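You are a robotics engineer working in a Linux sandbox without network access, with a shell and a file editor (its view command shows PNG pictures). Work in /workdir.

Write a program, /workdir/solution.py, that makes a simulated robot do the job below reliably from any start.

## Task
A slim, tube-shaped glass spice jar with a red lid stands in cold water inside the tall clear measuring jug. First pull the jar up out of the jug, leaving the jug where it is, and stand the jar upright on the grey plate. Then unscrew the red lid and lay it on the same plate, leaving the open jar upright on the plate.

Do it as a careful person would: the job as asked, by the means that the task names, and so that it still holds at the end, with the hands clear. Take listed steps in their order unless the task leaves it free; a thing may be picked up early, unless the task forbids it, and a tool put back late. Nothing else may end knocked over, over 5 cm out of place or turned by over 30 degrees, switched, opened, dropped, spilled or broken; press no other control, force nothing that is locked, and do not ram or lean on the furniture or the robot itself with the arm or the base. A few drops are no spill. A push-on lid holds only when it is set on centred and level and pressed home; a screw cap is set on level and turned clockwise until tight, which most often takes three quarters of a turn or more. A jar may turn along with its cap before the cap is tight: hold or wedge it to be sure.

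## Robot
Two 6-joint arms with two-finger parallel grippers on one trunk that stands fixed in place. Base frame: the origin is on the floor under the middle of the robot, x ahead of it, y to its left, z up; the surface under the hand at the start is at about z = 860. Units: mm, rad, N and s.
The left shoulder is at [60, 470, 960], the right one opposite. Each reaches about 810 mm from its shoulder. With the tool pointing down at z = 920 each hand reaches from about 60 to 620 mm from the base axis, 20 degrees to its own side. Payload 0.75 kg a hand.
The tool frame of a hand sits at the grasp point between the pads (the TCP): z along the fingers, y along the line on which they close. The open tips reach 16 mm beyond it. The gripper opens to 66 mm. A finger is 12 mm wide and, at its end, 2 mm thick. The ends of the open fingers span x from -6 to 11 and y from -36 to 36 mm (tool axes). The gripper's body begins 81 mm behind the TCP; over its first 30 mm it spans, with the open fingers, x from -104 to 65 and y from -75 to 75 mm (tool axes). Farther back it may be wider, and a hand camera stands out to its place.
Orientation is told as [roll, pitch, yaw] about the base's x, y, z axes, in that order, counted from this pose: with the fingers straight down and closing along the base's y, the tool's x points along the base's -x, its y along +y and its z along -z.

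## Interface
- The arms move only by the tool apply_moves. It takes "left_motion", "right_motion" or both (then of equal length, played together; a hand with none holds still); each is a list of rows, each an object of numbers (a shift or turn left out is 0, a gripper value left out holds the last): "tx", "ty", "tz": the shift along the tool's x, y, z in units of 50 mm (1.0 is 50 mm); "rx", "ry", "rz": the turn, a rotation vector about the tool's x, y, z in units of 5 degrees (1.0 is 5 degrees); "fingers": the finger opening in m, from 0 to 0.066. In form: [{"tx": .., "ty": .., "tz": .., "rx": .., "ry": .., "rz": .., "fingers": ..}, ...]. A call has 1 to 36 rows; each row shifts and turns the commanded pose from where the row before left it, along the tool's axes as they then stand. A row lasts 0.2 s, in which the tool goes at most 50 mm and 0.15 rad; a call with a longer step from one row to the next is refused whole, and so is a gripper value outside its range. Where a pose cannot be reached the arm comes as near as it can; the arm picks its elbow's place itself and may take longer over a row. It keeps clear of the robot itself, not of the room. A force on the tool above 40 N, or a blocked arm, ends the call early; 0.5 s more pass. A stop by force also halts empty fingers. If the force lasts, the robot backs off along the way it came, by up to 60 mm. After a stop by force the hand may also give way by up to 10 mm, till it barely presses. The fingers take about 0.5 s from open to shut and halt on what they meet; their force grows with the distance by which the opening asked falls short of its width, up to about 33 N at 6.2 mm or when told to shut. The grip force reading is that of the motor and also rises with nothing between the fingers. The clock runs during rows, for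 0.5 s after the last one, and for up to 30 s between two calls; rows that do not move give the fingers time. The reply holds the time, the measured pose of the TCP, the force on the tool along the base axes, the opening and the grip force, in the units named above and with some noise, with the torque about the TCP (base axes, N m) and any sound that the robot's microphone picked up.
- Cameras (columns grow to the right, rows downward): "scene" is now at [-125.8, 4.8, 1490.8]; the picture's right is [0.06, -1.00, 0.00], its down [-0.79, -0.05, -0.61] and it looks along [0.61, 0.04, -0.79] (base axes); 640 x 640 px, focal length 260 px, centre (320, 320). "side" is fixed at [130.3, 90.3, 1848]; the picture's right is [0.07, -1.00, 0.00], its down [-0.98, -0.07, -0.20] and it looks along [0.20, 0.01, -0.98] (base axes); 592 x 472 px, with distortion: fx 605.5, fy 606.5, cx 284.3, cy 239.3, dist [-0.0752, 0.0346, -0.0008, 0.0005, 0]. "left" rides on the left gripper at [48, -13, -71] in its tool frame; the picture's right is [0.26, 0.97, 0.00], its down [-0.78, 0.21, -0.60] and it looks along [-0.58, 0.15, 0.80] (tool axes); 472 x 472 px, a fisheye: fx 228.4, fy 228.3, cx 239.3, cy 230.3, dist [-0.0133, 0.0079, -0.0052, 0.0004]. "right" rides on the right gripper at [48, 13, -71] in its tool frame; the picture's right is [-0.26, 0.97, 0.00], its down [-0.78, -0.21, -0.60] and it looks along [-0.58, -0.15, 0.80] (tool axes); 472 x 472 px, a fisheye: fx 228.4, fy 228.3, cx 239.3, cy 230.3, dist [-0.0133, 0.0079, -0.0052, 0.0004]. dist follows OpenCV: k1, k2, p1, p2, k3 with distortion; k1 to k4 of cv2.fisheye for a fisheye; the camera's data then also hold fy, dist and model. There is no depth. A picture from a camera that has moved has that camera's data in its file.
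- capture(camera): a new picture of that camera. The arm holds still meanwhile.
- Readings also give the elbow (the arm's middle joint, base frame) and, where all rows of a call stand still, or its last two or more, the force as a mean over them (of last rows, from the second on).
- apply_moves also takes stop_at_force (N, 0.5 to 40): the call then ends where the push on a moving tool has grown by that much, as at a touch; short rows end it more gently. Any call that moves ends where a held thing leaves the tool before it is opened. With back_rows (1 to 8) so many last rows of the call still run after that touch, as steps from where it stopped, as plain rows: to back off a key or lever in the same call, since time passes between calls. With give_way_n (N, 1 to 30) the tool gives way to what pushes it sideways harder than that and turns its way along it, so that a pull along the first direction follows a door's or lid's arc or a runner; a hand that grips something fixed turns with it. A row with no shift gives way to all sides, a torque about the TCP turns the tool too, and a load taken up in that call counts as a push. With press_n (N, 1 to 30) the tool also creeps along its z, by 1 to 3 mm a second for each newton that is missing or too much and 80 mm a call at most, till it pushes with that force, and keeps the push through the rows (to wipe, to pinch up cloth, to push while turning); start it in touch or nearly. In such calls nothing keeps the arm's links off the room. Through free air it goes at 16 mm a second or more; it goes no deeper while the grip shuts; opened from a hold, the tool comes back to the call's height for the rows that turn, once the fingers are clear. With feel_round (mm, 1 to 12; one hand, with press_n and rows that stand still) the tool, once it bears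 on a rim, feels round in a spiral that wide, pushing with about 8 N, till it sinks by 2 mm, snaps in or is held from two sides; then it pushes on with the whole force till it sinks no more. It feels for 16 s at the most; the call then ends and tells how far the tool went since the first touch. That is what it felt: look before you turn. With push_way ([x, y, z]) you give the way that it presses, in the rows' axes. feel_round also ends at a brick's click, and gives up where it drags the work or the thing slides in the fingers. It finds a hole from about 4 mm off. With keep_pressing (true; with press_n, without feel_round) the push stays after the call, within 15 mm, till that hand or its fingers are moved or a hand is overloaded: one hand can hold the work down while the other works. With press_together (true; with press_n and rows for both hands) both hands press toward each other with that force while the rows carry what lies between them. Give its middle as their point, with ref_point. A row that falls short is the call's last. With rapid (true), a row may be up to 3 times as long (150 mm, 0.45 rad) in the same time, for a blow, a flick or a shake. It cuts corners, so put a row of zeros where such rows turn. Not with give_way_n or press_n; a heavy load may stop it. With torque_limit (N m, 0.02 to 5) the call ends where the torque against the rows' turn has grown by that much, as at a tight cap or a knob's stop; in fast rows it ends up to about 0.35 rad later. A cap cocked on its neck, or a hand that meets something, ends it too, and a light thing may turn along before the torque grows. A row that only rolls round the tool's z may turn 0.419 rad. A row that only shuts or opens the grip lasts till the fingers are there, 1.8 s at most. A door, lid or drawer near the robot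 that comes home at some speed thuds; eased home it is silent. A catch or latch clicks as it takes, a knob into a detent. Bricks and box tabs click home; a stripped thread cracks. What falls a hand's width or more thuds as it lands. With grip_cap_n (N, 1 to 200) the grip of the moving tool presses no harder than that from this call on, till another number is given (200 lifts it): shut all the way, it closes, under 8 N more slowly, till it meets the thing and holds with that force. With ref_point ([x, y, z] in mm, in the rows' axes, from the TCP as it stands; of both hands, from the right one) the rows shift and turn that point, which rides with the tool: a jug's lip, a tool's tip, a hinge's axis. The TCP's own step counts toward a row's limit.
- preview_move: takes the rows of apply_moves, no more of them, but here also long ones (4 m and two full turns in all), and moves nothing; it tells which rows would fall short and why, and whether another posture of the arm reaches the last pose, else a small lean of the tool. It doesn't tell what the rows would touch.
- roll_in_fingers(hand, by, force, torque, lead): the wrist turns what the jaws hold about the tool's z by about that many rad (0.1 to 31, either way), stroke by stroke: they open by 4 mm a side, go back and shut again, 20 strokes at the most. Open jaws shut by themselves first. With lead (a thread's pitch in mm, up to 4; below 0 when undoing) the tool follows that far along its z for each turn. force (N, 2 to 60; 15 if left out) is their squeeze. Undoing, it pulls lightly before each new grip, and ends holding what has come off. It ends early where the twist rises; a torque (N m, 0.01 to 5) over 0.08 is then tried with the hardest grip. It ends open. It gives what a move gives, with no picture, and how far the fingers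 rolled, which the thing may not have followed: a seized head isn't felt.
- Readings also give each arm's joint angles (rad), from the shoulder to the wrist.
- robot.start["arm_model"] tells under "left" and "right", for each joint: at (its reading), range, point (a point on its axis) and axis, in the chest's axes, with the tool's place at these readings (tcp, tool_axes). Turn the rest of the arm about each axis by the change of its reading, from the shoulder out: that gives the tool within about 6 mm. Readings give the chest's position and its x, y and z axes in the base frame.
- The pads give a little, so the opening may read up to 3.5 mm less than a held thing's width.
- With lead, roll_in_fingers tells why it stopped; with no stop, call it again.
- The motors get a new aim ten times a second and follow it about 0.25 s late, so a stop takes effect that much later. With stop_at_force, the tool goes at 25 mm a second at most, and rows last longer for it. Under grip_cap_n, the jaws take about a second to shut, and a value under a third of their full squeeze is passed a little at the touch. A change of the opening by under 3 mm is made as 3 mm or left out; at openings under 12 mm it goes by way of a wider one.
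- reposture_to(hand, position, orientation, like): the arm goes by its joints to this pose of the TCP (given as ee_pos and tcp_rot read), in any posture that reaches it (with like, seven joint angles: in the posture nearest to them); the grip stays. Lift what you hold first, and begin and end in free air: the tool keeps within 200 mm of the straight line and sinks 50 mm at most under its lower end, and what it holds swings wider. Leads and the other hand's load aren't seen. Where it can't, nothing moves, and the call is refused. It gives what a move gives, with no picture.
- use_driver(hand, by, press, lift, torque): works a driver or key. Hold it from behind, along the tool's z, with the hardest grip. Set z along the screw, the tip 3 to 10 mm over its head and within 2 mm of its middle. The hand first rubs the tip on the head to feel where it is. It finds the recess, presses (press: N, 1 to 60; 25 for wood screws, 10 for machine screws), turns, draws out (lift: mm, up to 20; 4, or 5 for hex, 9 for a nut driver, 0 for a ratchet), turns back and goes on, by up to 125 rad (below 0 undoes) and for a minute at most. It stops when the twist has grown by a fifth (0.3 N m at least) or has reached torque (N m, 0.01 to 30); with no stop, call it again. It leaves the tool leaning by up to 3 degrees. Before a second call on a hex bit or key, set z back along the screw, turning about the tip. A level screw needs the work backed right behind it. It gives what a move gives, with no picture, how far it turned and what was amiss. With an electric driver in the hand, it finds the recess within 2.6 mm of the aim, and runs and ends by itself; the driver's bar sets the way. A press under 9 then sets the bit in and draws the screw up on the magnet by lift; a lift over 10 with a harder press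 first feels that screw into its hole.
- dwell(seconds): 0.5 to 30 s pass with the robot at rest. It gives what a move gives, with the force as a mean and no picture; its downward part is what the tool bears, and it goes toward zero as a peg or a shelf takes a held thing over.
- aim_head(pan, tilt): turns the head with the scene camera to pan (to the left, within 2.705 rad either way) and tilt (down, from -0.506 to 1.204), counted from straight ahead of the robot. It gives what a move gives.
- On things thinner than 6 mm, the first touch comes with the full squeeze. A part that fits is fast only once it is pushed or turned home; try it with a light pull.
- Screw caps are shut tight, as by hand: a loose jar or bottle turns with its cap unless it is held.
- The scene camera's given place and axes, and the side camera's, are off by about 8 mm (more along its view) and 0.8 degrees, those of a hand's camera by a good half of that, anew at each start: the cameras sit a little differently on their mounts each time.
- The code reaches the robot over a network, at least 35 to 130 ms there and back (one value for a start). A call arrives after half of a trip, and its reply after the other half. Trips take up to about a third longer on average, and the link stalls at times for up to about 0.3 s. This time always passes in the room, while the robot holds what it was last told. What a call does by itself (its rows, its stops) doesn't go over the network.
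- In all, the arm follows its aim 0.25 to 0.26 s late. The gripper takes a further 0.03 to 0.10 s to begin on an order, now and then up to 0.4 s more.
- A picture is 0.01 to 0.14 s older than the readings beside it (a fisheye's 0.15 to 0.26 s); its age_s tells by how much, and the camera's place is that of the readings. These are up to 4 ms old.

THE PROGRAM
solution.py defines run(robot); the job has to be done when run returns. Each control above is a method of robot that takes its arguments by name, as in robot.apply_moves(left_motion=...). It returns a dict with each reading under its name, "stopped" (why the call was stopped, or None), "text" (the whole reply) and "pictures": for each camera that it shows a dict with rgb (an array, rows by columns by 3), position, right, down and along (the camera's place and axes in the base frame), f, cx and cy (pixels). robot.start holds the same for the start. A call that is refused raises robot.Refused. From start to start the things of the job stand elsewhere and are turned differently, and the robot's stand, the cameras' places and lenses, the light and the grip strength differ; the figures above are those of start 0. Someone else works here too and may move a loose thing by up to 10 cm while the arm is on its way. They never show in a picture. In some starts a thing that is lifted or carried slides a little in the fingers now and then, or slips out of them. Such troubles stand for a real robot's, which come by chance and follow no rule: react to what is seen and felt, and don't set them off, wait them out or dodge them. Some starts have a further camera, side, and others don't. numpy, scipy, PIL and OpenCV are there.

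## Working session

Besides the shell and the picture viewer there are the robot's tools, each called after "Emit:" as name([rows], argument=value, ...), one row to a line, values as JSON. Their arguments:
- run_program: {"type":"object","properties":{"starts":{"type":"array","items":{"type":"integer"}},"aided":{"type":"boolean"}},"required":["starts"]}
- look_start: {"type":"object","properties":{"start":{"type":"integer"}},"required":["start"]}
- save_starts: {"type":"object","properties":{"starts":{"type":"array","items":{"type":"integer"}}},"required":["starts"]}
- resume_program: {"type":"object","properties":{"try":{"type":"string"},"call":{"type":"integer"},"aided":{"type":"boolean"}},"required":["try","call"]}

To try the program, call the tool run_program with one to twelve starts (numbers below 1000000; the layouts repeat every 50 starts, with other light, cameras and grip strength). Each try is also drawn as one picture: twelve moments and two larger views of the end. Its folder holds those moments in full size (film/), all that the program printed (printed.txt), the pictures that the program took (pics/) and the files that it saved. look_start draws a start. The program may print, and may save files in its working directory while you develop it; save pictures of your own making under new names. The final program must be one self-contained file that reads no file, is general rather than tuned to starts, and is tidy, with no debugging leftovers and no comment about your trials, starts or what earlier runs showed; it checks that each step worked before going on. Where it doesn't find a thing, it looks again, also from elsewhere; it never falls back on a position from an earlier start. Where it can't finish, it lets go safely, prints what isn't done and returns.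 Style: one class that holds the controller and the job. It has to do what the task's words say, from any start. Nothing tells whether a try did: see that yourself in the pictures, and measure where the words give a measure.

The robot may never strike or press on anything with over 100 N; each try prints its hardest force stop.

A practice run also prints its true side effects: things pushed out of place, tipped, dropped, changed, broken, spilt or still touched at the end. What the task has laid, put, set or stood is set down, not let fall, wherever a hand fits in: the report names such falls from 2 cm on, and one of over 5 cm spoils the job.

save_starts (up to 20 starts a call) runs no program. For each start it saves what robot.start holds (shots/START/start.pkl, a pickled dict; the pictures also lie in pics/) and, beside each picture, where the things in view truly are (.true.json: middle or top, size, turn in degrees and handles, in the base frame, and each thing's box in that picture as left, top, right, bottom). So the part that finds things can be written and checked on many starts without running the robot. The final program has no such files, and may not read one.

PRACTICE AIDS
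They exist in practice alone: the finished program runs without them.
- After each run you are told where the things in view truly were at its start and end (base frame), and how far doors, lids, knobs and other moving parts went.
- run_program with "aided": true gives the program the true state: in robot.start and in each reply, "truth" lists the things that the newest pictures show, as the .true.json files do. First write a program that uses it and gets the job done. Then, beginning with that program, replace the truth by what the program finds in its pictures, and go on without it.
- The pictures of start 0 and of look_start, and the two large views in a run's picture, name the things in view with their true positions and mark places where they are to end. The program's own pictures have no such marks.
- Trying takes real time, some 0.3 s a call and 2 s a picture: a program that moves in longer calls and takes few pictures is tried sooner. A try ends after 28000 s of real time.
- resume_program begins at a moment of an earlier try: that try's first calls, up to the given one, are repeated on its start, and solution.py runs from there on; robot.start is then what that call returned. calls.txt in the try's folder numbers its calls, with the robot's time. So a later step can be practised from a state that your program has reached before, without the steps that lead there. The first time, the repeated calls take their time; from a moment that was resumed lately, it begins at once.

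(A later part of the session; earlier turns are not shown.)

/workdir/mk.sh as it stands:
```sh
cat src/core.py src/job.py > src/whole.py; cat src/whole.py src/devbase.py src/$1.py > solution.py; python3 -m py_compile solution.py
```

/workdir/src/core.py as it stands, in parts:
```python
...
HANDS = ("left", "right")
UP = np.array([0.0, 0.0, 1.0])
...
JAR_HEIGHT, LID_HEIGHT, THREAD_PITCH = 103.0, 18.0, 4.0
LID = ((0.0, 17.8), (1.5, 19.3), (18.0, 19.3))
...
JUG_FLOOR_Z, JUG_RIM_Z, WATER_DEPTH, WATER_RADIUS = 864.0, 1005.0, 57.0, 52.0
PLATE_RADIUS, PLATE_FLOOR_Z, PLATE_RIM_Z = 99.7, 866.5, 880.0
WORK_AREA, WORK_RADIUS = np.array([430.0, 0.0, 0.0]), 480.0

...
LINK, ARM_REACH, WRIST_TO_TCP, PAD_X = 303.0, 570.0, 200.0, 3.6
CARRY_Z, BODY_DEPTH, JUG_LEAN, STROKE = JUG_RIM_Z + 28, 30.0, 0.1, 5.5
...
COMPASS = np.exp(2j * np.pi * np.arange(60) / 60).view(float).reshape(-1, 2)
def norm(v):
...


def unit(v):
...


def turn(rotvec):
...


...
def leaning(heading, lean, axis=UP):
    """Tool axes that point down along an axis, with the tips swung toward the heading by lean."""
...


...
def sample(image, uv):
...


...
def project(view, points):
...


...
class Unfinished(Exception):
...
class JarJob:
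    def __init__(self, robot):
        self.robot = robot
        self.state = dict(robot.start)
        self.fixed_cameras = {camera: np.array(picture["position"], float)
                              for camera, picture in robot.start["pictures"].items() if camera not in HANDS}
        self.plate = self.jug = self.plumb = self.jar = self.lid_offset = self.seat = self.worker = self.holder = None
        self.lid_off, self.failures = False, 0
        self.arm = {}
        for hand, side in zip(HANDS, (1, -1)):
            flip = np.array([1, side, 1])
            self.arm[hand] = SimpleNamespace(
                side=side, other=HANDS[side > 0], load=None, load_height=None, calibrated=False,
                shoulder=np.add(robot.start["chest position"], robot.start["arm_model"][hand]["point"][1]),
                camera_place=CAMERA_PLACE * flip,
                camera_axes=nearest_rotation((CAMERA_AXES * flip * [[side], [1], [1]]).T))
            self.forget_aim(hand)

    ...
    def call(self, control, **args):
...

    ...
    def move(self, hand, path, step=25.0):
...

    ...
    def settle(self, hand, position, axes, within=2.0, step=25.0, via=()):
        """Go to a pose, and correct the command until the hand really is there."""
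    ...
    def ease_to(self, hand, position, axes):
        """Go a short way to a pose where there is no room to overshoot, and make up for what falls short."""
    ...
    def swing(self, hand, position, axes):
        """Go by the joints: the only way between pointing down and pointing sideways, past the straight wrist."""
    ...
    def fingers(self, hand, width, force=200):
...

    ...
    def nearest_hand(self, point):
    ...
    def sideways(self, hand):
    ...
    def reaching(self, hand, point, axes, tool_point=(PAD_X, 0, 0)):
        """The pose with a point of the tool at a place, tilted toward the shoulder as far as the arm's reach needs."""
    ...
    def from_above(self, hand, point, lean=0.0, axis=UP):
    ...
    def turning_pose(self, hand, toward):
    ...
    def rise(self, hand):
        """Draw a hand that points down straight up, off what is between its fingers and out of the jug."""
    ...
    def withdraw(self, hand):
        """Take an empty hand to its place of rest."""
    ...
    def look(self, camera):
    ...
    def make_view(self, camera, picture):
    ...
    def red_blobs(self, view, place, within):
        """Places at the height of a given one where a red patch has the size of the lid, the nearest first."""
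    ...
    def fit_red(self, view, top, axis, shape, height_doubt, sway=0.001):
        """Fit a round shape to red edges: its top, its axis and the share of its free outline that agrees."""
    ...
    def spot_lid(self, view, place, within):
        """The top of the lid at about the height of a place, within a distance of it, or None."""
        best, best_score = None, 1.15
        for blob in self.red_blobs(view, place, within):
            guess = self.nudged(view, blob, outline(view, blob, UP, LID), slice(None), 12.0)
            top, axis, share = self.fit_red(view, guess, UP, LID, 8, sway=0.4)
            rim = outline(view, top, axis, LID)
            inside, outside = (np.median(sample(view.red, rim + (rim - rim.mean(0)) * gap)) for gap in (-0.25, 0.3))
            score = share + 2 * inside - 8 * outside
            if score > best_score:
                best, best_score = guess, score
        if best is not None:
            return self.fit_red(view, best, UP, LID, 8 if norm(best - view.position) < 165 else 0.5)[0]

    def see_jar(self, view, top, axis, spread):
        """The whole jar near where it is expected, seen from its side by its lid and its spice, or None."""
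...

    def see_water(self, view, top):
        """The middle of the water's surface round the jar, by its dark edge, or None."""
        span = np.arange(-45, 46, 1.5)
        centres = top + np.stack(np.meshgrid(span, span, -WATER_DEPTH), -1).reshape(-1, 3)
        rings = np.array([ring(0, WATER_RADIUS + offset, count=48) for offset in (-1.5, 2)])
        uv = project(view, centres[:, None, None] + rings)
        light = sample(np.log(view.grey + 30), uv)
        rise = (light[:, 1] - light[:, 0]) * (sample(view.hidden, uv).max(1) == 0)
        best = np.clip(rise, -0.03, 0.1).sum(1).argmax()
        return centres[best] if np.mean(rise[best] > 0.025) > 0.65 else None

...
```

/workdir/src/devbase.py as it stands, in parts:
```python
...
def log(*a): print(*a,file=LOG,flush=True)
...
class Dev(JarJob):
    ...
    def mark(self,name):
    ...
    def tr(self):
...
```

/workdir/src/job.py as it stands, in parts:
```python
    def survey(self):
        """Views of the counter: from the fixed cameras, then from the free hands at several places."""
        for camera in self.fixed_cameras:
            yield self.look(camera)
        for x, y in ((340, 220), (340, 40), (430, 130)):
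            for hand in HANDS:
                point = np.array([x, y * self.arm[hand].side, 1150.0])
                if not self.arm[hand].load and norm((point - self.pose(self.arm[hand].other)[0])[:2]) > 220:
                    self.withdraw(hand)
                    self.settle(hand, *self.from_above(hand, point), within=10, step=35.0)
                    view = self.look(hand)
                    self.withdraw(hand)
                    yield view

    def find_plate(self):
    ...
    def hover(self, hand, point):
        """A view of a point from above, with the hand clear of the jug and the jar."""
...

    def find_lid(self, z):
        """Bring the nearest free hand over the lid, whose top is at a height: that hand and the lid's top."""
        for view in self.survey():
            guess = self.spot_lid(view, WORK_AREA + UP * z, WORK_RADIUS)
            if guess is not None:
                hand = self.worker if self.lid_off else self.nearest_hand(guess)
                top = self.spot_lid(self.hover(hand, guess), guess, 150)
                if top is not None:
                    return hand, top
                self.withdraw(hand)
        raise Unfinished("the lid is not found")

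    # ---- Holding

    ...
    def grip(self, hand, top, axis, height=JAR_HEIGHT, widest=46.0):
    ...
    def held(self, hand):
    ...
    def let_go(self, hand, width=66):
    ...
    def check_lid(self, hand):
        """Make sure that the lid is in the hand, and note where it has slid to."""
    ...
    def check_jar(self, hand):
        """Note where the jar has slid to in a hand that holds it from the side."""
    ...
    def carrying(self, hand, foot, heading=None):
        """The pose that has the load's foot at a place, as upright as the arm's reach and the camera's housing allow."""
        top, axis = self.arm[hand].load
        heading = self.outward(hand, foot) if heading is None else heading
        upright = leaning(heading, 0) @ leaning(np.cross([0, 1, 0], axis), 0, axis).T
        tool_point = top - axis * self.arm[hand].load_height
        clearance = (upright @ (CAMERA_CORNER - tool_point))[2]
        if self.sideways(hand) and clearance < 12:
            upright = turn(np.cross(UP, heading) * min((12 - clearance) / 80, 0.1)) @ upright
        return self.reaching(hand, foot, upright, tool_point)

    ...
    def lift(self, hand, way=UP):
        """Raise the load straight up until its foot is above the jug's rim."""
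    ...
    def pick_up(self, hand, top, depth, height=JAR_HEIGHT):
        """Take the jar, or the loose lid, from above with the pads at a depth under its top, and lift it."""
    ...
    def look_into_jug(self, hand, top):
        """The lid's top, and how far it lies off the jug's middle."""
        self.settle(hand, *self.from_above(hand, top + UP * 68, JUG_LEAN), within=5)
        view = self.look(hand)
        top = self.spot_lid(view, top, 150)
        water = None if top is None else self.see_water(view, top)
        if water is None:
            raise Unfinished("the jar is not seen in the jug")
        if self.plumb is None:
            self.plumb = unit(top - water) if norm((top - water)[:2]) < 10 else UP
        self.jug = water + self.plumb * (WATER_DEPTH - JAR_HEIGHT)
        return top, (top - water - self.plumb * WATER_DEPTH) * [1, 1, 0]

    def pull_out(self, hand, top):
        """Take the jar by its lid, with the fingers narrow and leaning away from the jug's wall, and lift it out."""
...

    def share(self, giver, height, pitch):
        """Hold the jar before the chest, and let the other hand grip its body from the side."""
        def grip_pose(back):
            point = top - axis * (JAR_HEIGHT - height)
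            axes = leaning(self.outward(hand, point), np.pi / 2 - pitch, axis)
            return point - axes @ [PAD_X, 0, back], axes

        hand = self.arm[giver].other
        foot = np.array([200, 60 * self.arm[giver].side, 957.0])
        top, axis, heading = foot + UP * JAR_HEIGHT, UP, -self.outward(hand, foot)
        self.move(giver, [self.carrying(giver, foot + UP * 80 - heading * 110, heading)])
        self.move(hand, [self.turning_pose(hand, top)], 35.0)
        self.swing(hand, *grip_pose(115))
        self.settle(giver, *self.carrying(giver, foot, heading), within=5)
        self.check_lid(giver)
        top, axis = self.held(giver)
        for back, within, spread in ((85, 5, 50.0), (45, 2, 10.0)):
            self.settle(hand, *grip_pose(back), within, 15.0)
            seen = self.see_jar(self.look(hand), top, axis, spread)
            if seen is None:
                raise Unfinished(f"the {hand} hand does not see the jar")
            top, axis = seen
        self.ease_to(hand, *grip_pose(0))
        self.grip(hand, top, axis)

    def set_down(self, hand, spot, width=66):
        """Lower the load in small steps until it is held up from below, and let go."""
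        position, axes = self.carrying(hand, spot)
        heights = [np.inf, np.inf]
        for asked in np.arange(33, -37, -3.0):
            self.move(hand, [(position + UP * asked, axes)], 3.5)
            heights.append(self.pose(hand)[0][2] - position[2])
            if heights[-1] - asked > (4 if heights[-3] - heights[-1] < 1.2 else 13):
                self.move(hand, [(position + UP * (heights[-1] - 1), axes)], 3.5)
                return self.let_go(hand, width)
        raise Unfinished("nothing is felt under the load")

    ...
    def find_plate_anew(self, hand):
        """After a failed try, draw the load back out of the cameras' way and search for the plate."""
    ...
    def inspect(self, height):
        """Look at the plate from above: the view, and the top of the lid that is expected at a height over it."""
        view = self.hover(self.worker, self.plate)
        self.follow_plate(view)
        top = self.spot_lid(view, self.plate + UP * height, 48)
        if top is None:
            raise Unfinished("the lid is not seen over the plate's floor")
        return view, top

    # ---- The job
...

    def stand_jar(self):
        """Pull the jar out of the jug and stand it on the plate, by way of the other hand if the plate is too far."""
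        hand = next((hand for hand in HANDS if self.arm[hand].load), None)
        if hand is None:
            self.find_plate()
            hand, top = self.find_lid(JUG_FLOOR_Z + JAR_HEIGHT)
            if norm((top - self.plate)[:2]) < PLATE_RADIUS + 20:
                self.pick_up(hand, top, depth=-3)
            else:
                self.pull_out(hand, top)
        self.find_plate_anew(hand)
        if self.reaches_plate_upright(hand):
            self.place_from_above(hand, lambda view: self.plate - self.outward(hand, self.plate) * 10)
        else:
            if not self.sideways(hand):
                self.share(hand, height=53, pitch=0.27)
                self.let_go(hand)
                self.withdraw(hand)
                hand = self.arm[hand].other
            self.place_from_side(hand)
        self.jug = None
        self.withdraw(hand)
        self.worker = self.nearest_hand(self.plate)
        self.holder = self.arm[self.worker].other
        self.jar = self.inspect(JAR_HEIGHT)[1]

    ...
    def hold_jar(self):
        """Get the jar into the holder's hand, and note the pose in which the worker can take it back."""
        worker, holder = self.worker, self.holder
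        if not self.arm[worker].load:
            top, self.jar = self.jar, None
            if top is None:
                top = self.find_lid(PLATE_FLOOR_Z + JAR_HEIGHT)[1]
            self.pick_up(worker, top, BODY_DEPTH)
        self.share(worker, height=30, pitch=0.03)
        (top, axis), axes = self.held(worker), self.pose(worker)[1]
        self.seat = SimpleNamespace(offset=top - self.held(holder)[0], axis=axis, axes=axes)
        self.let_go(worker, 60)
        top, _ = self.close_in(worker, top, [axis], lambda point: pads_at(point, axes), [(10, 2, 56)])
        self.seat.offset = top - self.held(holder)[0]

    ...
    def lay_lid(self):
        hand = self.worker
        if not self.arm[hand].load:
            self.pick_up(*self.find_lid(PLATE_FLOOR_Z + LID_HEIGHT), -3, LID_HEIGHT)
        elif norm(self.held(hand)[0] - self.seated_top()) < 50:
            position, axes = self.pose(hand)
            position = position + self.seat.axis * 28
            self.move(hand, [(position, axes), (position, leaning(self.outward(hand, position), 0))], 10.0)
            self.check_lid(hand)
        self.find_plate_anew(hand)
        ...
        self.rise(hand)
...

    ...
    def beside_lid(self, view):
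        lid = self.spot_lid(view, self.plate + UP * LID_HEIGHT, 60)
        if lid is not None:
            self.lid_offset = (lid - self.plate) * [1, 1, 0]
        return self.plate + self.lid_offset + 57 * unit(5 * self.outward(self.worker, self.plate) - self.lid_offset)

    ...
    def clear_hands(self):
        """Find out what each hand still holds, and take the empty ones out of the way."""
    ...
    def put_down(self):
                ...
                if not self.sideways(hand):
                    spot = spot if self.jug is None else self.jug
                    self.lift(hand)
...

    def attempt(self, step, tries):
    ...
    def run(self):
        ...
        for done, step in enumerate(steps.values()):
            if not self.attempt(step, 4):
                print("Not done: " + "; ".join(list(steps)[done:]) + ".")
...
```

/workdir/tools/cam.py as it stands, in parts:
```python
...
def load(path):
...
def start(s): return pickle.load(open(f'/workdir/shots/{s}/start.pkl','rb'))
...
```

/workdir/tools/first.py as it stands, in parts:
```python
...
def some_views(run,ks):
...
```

```bash
cd /workdir && cp src/core.py src/core_v5.py && cp src/job.py src/job_v5.py && python3 - <<'E'
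import re
c=open('src/core.py').read(); j=open('src/job.py').read()
def rep(s,a,b):
    assert s.count(a)==1,(s.count(a),a); return s.replace(a,b)
c=rep(c,'''WORK_AREA, WORK_RADIUS = np.array([430.0, 0.0, 0.0]), 480.0''','''WORK_AREA, WORK_RADIUS, LYING_Z = np.array([430.0, 0.0, 0.0]), 480.0, 888.0''')
c=rep(c,'''        """The top of the lid at about the height of a place, within a distance of it, or None."""''','''        """The top and the axis of the upright lid at about the height of a place, within a distance of it, or None."""''')
c=rep(c,'''            return self.fit_red(view, best, UP, LID, 8 if norm(best - view.position) < 165 else 0.5)[0]
''','''            return self.fit_red(view, best, UP, LID, 8 if norm(best - view.position) < 165 else 0.5)[:2]
''')
c=rep(c,'''    def see_water(self, view, top):''','''    def spot_fallen(self, view, place, within):
        """The jar lying near a place, or None: two red ends, with the yellowish label next to the foot."""
        ways = np.pad(COMPASS, ((0, 0), (0, 1)))
        yellow = (view.rgb[..., 1] - view.rgb[..., 2]) / (view.grey + 30)
        for blob in self.red_blobs(view, place * [1, 1, 0] + UP * (LYING_Z + LID_HEIGHT / 2), within):
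            end = blob - UP * LID_HEIGHT / 2
            red = sample(view.red, project(view, end + ways[:, None] * np.arange(40, 101, 5)[:, None]))
            way = ways[(red[:, 7:].sum(1) - red[:, :5].sum(1)).argmax()]
            across = np.outer(np.linspace(-15, 15, 7), np.cross(way, UP))
            tint = sample(yellow, project(view, end + across + way * np.array([18, 25, 32, 55, 62, 69])[:, None, None]))
            top, axis = (end - way * 9, -way) if tint[3:].mean() > tint[:3].mean() else (end + way * 96, way)
            seen = self.see_jar(view, top, axis, 12.0)
            if seen and abs(seen[0][2] - LYING_Z) < 30:
                return seen

    def see_water(self, view, top):''')
j=rep(j,j[j.index('    def find_lid(self, z):'):j.index('    # ---- Holding')],'''    def find(self, spot, z):
        """Bring the nearest free hand over what spot finds at a height: that hand, the lid's top and its axis, or None."""
        for view in self.survey():
            guess = spot(view, WORK_AREA + UP * z, WORK_RADIUS)
            if guess:
                hand = self.worker if self.lid_off else self.nearest_hand(guess[0])
                seen = spot(self.hover(hand, guess[0]), guess[0], 150)
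                if seen:
                    return hand, *seen
                self.withdraw(hand)

''')
j=rep(j,'min((12 - clearance) / 80, 0.1)','min((12 - clearance) / 80, 0.25)')
j=rep(j,'''        top = self.spot_lid(view, top, 150)
        water = None if top is None else self.see_water(view, top)
        if water is None:
            raise Unfinished("the jar is not seen in the jug")
''','''        seen = self.spot_lid(view, top, 150)
        water = seen and self.see_water(view, seen[0])
        if water is None:
            raise Unfinished("the jar is not seen in the jug")
        top = seen[0]
''')
j=rep(j,j[j.index('    def share(self, giver'):j.index('    def set_down(self')],'''    def grip_body(self, hand, top, axis, pose_at):
        """Come at the jar across its axis, aiming anew from a picture at two distances, and grip it."""
        for back, within, spread in ((85, 5, 50.0), (45, 2, 10.0)):
            self.settle(hand, *pose_at(top, axis, back), within, 15.0)
            seen = self.see_jar(self.look(hand), top, axis, spread)
            if seen is None:
                raise Unfinished(f"the {hand} hand does not see the jar")
            top, axis = seen
        self.ease_to(hand, *pose_at(top, axis, 0))
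        self.grip(hand, top, axis)

    def pick_up_fallen(self, hand, top, axis):
        """Take the lying jar from above, near its shoulder, with the hand leaning away from the jug, and lift it."""
        def pose_at(top, axis, back):
            point, outward = top - axis * 36, self.outward(hand, top)
            roll = np.arctan2(np.cross(outward, axis)[2], outward @ axis)
            to_jug = (self.jug - point) * [1, 1, 0]
            shaft = unit(UP - unit(to_jug) * np.clip((210 - norm(to_jug)) / 150, 0, 0.25))
            return self.reaching(hand, point + UP * (back + 3), leaning(turn(UP * np.clip(roll, -2.95, 2.95)) @ outward, 0, shaft))

        self.move(hand, [pose_at(top, axis, 170)])
        self.grip_body(hand, top, axis, pose_at)
        self.lift(hand)

    def turn_upright(self, hand):
        """Swing a hand that has picked up the lying jar from pointing down to pointing sideways."""
        self.move(hand, [self.turning_pose(hand, self.plate)])
        self.swing(hand, *self.carrying(hand, self.arm[hand].shoulder + self.outward(hand, self.plate) * 350 + UP * 20))
        self.check_jar(hand)

    def share(self, giver, height, pitch):
        """Hold the jar before the chest, and let the other hand grip its body from the side."""
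        def pose_at(top, axis, back):
            point = top - axis * (JAR_HEIGHT - height)
            axes = leaning(self.outward(hand, point), np.pi / 2 - pitch, axis)
            return point - axes @ [PAD_X, 0, back], axes

        hand = self.arm[giver].other
        foot = np.array([200, 60 * self.arm[giver].side, 957.0])
        heading = -self.outward(hand, foot)
        self.move(giver, [self.carrying(giver, foot + UP * 80 - heading * 110, heading)])
        self.move(hand, [self.turning_pose(hand, foot)], 35.0)
        self.swing(hand, *pose_at(foot + UP * JAR_HEIGHT, UP, 115))
        self.settle(giver, *self.carrying(giver, foot, heading), within=5)
        self.check_lid(giver)
        self.grip_body(hand, *self.held(giver), pose_at)

''')
j=rep(j,'''        top = self.spot_lid(view, self.plate + UP * height, 48)
        if top is None:
            raise Unfinished("the lid is not seen over the plate's floor")
        return view, top
''','''        seen = self.spot_lid(view, self.plate + UP * height, 48)
        if seen is None:
            raise Unfinished("the lid is not seen over the plate's floor")
        return view, seen[0]
''')
j=rep(j,j[j.index('    def stand_jar(self):'):j.index('        self.find_plate_anew(hand)\n        if self.reaches_plate_upright')],'''    def fetch_jar(self):
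        """Take the jar out of the jug, or from wherever it has slipped to. Gives the hand that has it."""
        self.find_plate()
        found = self.find(self.spot_lid, JUG_FLOOR_Z + JAR_HEIGHT)
        if not found and self.jug is not None:
            found = self.find(self.spot_fallen, LYING_Z)
        if not found:
            raise Unfinished("the jar is not found")
        hand, top, axis = found
        if axis[2] < 0.5:
            self.pick_up_fallen(hand, top, axis)
        elif self.jug is not None and norm((top - self.jug)[:2]) > 110:
            self.pick_up(hand, top, depth=-3)
        else:
            self.pull_out(hand, top)
        return hand

    def stand_jar(self):
        """Pull the jar out of the jug and stand it on the plate, by way of the other hand if the plate is too far."""
        hand = next((hand for hand in HANDS if self.arm[hand].load), None) or self.fetch_jar()
        if self.held(hand)[1][2] < 0.5:
            self.turn_upright(hand)
''')
j=rep(j,'''        self.jug = None
        self.withdraw(hand)
''','''        self.withdraw(hand)
''')
j=rep(j,'''            top, self.jar = self.jar, None
            if top is None:
                top = self.find_lid(PLATE_FLOOR_Z + JAR_HEIGHT)[1]
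            self.pick_up(worker, top, BODY_DEPTH)
''','''            top, self.jar = self.jar, None
            self.pick_up(worker, top, BODY_DEPTH)
''')
j=rep(j,'''        hand = self.worker
        if not self.arm[self.holder].load:
            self.hold_jar()
        for _ in range(4):
''','''        if self.jar is None and not any(self.arm[hand].load for hand in HANDS):
            try:
                self.jar = self.inspect(JAR_HEIGHT)[1]
            except Unfinished:
                self.stand_jar()
        hand = self.worker
        if not self.arm[self.holder].load:
            self.hold_jar()
        for _ in range(4):
''')
j=rep(j,'''            self.pick_up(*self.find_lid(PLATE_FLOOR_Z + LID_HEIGHT), -3, LID_HEIGHT)
''','''            found = self.find(self.spot_lid, PLATE_FLOOR_Z + LID_HEIGHT)
            if not found:
                raise Unfinished("the lid is not found")
            self.pick_up(hand, found[1], -3, LID_HEIGHT)
''')
j=rep(j,'''        lid = self.spot_lid(view, self.plate + UP * LID_HEIGHT, 60)
        if lid is not None:
            self.lid_offset = (lid - self.plate) * [1, 1, 0]
''','''        seen = self.spot_lid(view, self.plate + UP * LID_HEIGHT, 60)
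        if seen:
            self.lid_offset = (seen[0] - self.plate) * [1, 1, 0]
''')
j=rep(j,'spot = spot if self.jug is None else self.jug','spot = spot if self.worker else self.jug')
open('src/core.py','w').write(c); open('src/job.py','w').write(j)
E
sh mk.sh full && python3 - <<'E'
import sys; sys.path[:0]=['/workdir/tools','/workdir/src']
from first import *
import time
np.set_printoptions(suppress=True,precision=2)
V=some_views('runs/030_start12237',range(32,48))
for v in V:
    t=time.time(); r=v.j.spot_fallen(v,WORK_AREA,WORK_RADIUS); print(v.k,v.camera,r,round(time.time()-t,1))
l=np.array(V[0].T['lid']['centre']); jar=np.array(V[0].T['saffron jar']['centre']); a=unit(l-jar); print(l+9*a,a)
E
```

```text
32 scene (array([ 515.97, -230.59,  868.01]), array([ 0.72, -0.69,  0.09])) 0.1
33 side (array([ 494.08, -215.51,  859.54]), array([ 0.73, -0.68, -0.1 ])) 0.3
34 left None 0.1
35 right (array([ 487.25, -217.71,  886.85]), array([ 0.74, -0.67, -0.03])) 0.1
36 left (array([ 483.99, -234.11,  893.36]), array([ 0.74, -0.66,  0.11])) 0.1
37 right (array([ 479.71, -220.7 ,  893.89]), array([ 0.72, -0.7 , -0.01])) 0.1
38 left (array([ 487.94, -271.33,  869.22]), array([ 0.72, -0.7 , -0.01])) 0.1
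39 right (array([ 484.21, -219.52,  891.4 ]), array([ 0.73, -0.68, -0.02])) 0.1
40 scene (array([ 517.23, -231.3 ,  866.88]), array([ 0.72, -0.69,  0.1 ])) 0.1
41 side (array([ 493.89, -216.77,  867.05]), array([ 0.72, -0.69, -0.04])) 0.2
42 left None 0.1
43 right (array([ 485.84, -218.31,  889.06]), array([ 0.75, -0.66, -0.03])) 0.1
44 left (array([ 484.36, -235.36,  892.33]), array([ 0.73, -0.67,  0.11])) 0.1
45 right (array([ 480.95, -219.14,  889.79]), array([ 0.73, -0.67, -0.07])) 0.1
46 left (array([ 493.58, -264.99,  868.22]), array([ 0.78, -0.62, -0.02])) 0.1
47 right (array([ 483.85, -218.85,  888.55]), array([ 0.74, -0.67, -0.09])) 0.1
[ 489.22 -227.42  899.  ] [ 0.69 -0.71  0.11]
```

```bash
cd /workdir && python3 - <<'E'
c=open('src/core.py').read(); j=open('src/job.py').read()
def rep(s,a,b):
    assert s.count(a)==1,(s.count(a),a); return s.replace(a,b)
c=rep(c,'abs(seen[0][2] - LYING_Z) < 30','abs(seen[0][2] - LYING_Z) < 45')
c=rep(c,'''self.plate = self.jug = self.plumb = self.jar = self.lid_offset = self.seat = self.worker = self.holder = None
        self.lid_off, self.failures = False, 0''','''self.plate = self.jug = self.plumb = self.lid_offset = self.seat = self.worker = self.holder = None
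        self.stood, self.lid_off, self.failures = False, False, 0''')
j=rep(j,'''        self.jar = self.inspect(JAR_HEIGHT)[1]

    def seated_top''','''        self.jar_on_plate()

    def jar_on_plate(self):
        """The top of the jar that stands on the plate. Where it is not seen so, it has to be stood there again."""
        self.stood = False
        top = self.inspect(JAR_HEIGHT)[1]
        self.stood = True
        return top

    def seated_top''')
j=rep(j,'''            top, self.jar = self.jar, None
            self.pick_up(worker, top, BODY_DEPTH)
''','''            self.pick_up(worker, self.jar_on_plate(), BODY_DEPTH)
''')
j=rep(j,'''        if self.jar is None and not any(self.arm[hand].load for hand in HANDS):
            try:
                self.jar = self.inspect(JAR_HEIGHT)[1]
            except Unfinished:
                self.stand_jar()
''','''        if not self.stood:
            self.stand_jar()
''')
j=rep(j,'self.attempt(step, 4)','self.attempt(step, 6)')
open('src/core.py','w').write(c); open('src/job.py','w').write(j)
E
cat > src/exp13.py <<'E'
def topple(j,rng):
    h=j.worker; top=j.jar_on_plate(); a=rng.uniform(-np.pi,np.pi); d=np.array([np.cos(a),np.sin(a),0]); kind=rng.integers(3)
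    log('TOPPLE',kind,np.degrees(a))
    if kind==0:
        j.fingers(h,0); j.settle(h,*j.from_above(h,top-d*40+UP*40),within=5); j.move(h,[j.from_above(h,top-d*40),j.from_above(h,top+d*30)],10.); j.rise(h); j.fingers(h,66)
    else:
        j.pick_up(h,top,-3)
        p,R=j.carrying(h,j.plate-d*rng.uniform(0,30)+UP*(25 if kind==1 else 50)); foot=p+R@(j.arm[h].load[0]-j.arm[h].load[1]*JAR_HEIGHT)
        Q=turn(np.cross(UP,d)*0.5)
        j.settle(h,*j.reaching(h,foot,Q@R,R.T@(foot-p)),within=8); j.let_go(h); j.rise(h)
    j.call('dwell',seconds=2.); j.look('scene'); log('MADE',j.tr(),j.T['side plate']['centre'])
def run(robot):
    j=Dev(robot)
    for hand in HANDS: j.make_view(hand,robot.start["pictures"][hand])
    j.clear_hands()
    rng=np.random.default_rng(int(abs(robot.start['right_ee_pos'][0]*100)))
    j.attempt(j.stand_jar,4); j.mark('topple')
    try: topple(j,rng)
    except Unfinished as e: log('TOPPLE FAIL',e); j.clear_hands()
    j.stood=False; j.mark('fallen'); j.attempt(j.stand_jar,3)
    j.mark('end')
E
sh mk.sh exp13
```

```text
(no output)
```

Emit:
run_program(starts=[3,9,16,26,35,14], aided=true)

```text
start 3: the program ran to its end; ended at 259 s after 166 calls; force stops 0; side effects: saffron jar tipped; picture: runs/031_start3/film.png
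truly, at the start (base frame, mm): saffron jar middle [440.0, 66.0, 914.0], turned -90.0 degrees; side plate middle [437.0, -189.0, 870.0], turned 113.0 degrees; lid middle [440.0, 66.0, 958.0], turned -90.0 degrees; measuring jug middle [455.0, 66.0, 932.0], turned 0.0 degrees; utensil drawer middle [513.0, 60.0, 742.0], slid to 0.0 (shut 0.0, open 340.0); dish of chopped pistachios middle [650.0, 200.0, 875.0], turned -90.0 degrees
truly, at the end (base frame, mm): saffron jar middle [438.0, -196.0, 920.0], turned 52.0 degrees; side plate middle [437.0, -189.0, 870.0], turned 113.0 degrees; lid middle [438.0, -196.0, 875.0], turned 52.0 degrees; measuring jug middle [453.0, 67.0, 932.0], turned 1.0 degrees; mixing bowl middle [750.0, -200.0, 919.0], turned -90.0 degrees; pinch bowl middle [713.0, -11.0, 881.0], turned -90.0 degrees; utensil drawer middle [513.0, 60.0, 742.0], slid to 0.0 (shut 0.0, open 340.0); pestle middle [630.0, 366.0, 879.0], turned -82.0 degrees; place mat middle [810.0, -216.0, 861.0], its own corners [[570.0, -50.0, 862.0], [570.0, -383.0, 862.0], [1050.0, -383.0, 862.0], [1050.0, -50.0, 862.0]], 100% lying open; spatula middle [680.0, -485.0, 864.0], turned -8.0 degrees
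truly, parts that move: utensil drawer slides from 0 (shut) to 340 (open) mm: 0 at the start, 0 to 0 on the way, 0 at the end; linen drawer slides from 0 (shut) to 340 (open) mm: 0 at the start, 0 to 0 on the way, 0 at the end

start 9: the program ran to its end; ended at 224 s after 153 calls; force stops 0; side effects: none; picture: runs/031_start9/film.png
truly, at the start (base frame, mm): saffron jar middle [396.0, 150.0, 914.0], turned -90.0 degrees; side plate middle [456.0, -32.0, 870.0], turned 178.0 degrees; lid middle [396.0, 150.0, 958.0], turned -90.0 degrees; measuring jug middle [411.0, 150.0, 932.0], turned 0.0 degrees; pestle middle [586.0, 450.0, 879.0], turned -82.0 degrees; dish of chopped pistachios middle [650.0, 250.0, 875.0], turned -90.0 degrees; utensil drawer middle [513.0, 110.0, 742.0], slid to 0.0 (shut 0.0, open 340.0)
truly, at the end (base frame, mm): saffron jar middle [441.0, -36.0, 916.0], turned 179.0 degrees; side plate middle [455.0, -33.0, 870.0], turned 178.0 degrees; lid middle [441.0, -36.0, 961.0], turned 179.0 degrees; measuring jug middle [411.0, 150.0, 932.0], turned 0.0 degrees; pestle middle [586.0, 450.0, 879.0], turned -82.0 degrees; mixing bowl middle [750.0, -150.0, 919.0], turned -90.0 degrees; pinch bowl middle [713.0, 39.0, 881.0], turned -90.0 degrees; utensil drawer middle [513.0, 110.0, 742.0], slid to 0.0 (shut 0.0, open 340.0)
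truly, parts that move: utensil drawer slides from 0 (shut) to 340 (open) mm: 0 at the start, 0 to 0 on the way, 0 at the end
Trouble in stand_jar: stopped in row 11 (right hand): the held thing left the tool; the commanded pose is now the measured one

start 16: the program ran to its end; ended at 228 s after 158 calls; force stops 0; side effects: none; picture: runs/031_start16/film.png
truly, at the start (base frame, mm): saffron jar middle [390.0, 134.0, 914.0], turned -90.0 degrees; side plate middle [373.0, -119.0, 870.0], turned 8.0 degrees; lid middle [390.0, 134.0, 958.0], turned -90.0 degrees; measuring jug middle [405.0, 134.0, 932.0], turned 0.0 degrees; dish of chopped pistachios middle [600.0, 300.0, 875.0], turned -90.0 degrees; utensil drawer middle [463.0, 160.0, 742.0], slid to 0.0 (shut 0.0, open 340.0)
truly, at the end (base frame, mm): saffron jar middle [376.0, -114.0, 916.0], turned -84.0 degrees; side plate middle [370.0, -119.0, 870.0], turned 7.0 degrees; lid middle [376.0, -114.0, 961.0], turned -84.0 degrees; measuring jug middle [405.0, 134.0, 932.0], turned 0.0 degrees; mixing bowl middle [700.0, -100.0, 919.0], turned -90.0 degrees; pestle middle [580.0, 434.0, 879.0], turned -82.0 degrees; dish of chopped pistachios middle [600.0, 300.0, 875.0], turned -90.0 degrees; pinch bowl middle [663.0, 89.0, 881.0], turned -90.0 degrees; spatula middle [630.0, -385.0, 864.0], turned -8.0 degrees
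truly, parts that move: utensil drawer slides from 0 (shut) to 340 (open) mm: 0 at the start, 0 to 0 on the way, 0 at the end; linen drawer slides from 0 (shut) to 340 (open) mm: 0 at the start, 0 to 0 on the way, 0 at the end

start 26: the program ran to its end; ended at 203 s after 141 calls; force stops 0; side effects: none; picture: runs/031_start26/film.png
truly, at the start (base frame, mm): saffron jar middle [390.0, 243.0, 914.0], turned -90.0 degrees; side plate middle [378.0, 46.0, 870.0], turned -16.0 degrees; lid middle [390.0, 243.0, 958.0], turned -90.0 degrees; measuring jug middle [405.0, 243.0, 932.0], turned 0.0 degrees; spatula middle [630.0, -385.0, 864.0], turned -8.0 degrees; linen drawer middle [463.0, -520.0, 742.0], slid to 0.0 (shut 0.0, open 340.0); teaspoon middle [640.0, -445.0, 867.0], turned -5.0 degrees; nankhatai round middle [600.0, -705.0, 873.0], turned 10.0 degrees; dish of chopped pistachios middle [600.0, 300.0, 875.0], turned -90.0 degrees; nankhatai round middle [710.0, -705.0, 873.0], turned -172.0 degrees; nankhatai round middle [600.0, -815.0, 873.0], turned 160.0 degrees; utensil drawer middle [463.0, 160.0, 742.0], slid to 0.0 (shut 0.0, open 340.0)
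truly, at the end (base frame, mm): saffron jar middle [366.0, 45.0, 916.0], turned 170.0 degrees; side plate middle [371.0, 52.0, 870.0], turned -18.0 degrees; lid middle [366.0, 45.0, 961.0], turned 170.0 degrees; measuring jug middle [404.0, 245.0, 932.0], turned -4.0 degrees; utensil drawer middle [463.0, 160.0, 742.0], slid to 0.0 (shut 0.0, open 340.0); pinch bowl middle [663.0, 89.0, 881.0], turned -90.0 degrees; dish of chopped pistachios middle [600.0, 300.0, 875.0], turned -90.0 degrees; mixing bowl middle [700.0, -100.0, 919.0], turned -90.0 degrees; spatula middle [630.0, -385.0, 864.0], turned -8.0 degrees; fluted ramekin middle [737.0, 120.0, 879.0], turned -90.0 degrees
truly, parts that move: linen drawer slides from 0 (shut) to 340 (open) mm: 0 at the start, 0 to 0 on the way, 0 at the end; utensil drawer slides from 0 (shut) to 340 (open) mm: 0 at the start, 0 to 0 on the way, 0 at the end

start 35: the program ran to its end; ended at 288 s after 193 calls; force stops 0; side effects: none; picture: runs/031_start35/film.png
truly, at the start (base frame, mm): saffron jar middle [390.0, 101.0, 914.0], turned -90.0 degrees; side plate middle [365.0, -250.0, 870.0], turned 98.0 degrees; lid middle [390.0, 101.0, 958.0], turned -90.0 degrees; measuring jug middle [405.0, 101.0, 932.0], turned 0.0 degrees; utensil drawer middle [463.0, 110.0, 742.0], slid to 0.0 (shut 0.0, open 340.0); dish of chopped pistachios middle [600.0, 250.0, 875.0], turned -90.0 degrees; pinch bowl middle [663.0, 39.0, 881.0], turned -90.0 degrees
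truly, at the end (base frame, mm): saffron jar middle [367.0, -250.0, 916.0], turned -137.0 degrees; side plate middle [365.0, -250.0, 870.0], turned 98.0 degrees; lid middle [367.0, -250.0, 961.0], turned -137.0 degrees; measuring jug middle [405.0, 101.0, 932.0], turned 0.0 degrees; pestle middle [580.0, 401.0, 879.0], turned -82.0 degrees; spatula middle [630.0, -435.0, 864.0], turned -8.0 degrees; mixing bowl middle [700.0, -150.0, 919.0], turned -90.0 degrees; dish of chopped pistachios middle [600.0, 250.0, 875.0], turned -90.0 degrees
truly, parts that move: utensil drawer slides from 0 (shut) to 340 (open) mm: 0 at the start, 0 to 0 on the way, 0 at the end; linen drawer slides from 0 (shut) to 340 (open) mm: 0 at the start, 0 to 0 on the way, 0 at the end
Trouble in stand_jar: the lid is not where it was

start 14: the program ran to its end; ended at 223 s after 146 calls; force stops 0; side effects: saffron jar tipped; saffron jar is still touched; picture: runs/031_start14/film.png
truly, at the start (base frame, mm): saffron jar middle [490.0, 260.0, 914.0], turned -90.0 degrees; side plate middle [460.0, -139.0, 870.0], turned 96.0 degrees; lid middle [490.0, 260.0, 958.0], turned -90.0 degrees; measuring jug middle [505.0, 260.0, 932.0], turned 0.0 degrees; linen drawer middle [563.0, -520.0, 742.0], slid to 0.0 (shut 0.0, open 340.0); spatula middle [730.0, -385.0, 864.0], turned -8.0 degrees; teaspoon middle [740.0, -445.0, 867.0], turned -5.0 degrees; nankhatai round middle [700.0, -705.0, 873.0], turned 10.0 degrees
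truly, at the end (base frame, mm): saffron jar middle [269.0, -309.0, 1112.0], turned 129.0 degrees; side plate middle [460.0, -139.0, 870.0], turned 96.0 degrees; lid middle [303.0, -280.0, 1110.0], turned 129.0 degrees; measuring jug middle [505.0, 260.0, 932.0], turned 0.0 degrees
truly, parts that move: linen drawer slides from 0 (shut) to 340 (open) mm: 0 at the start, 0 to 0 on the way, 0 at the end; utensil drawer slides from 0 (shut) to 340 (open) mm: 0 at the start, 0 to 0 on the way, 0 at the end
Trouble in stand_jar: it found no way there; nothing moved
Trouble in stand_jar: it found no way there; nothing moved
Trouble in stand_jar: it found no way there; nothing moved
```

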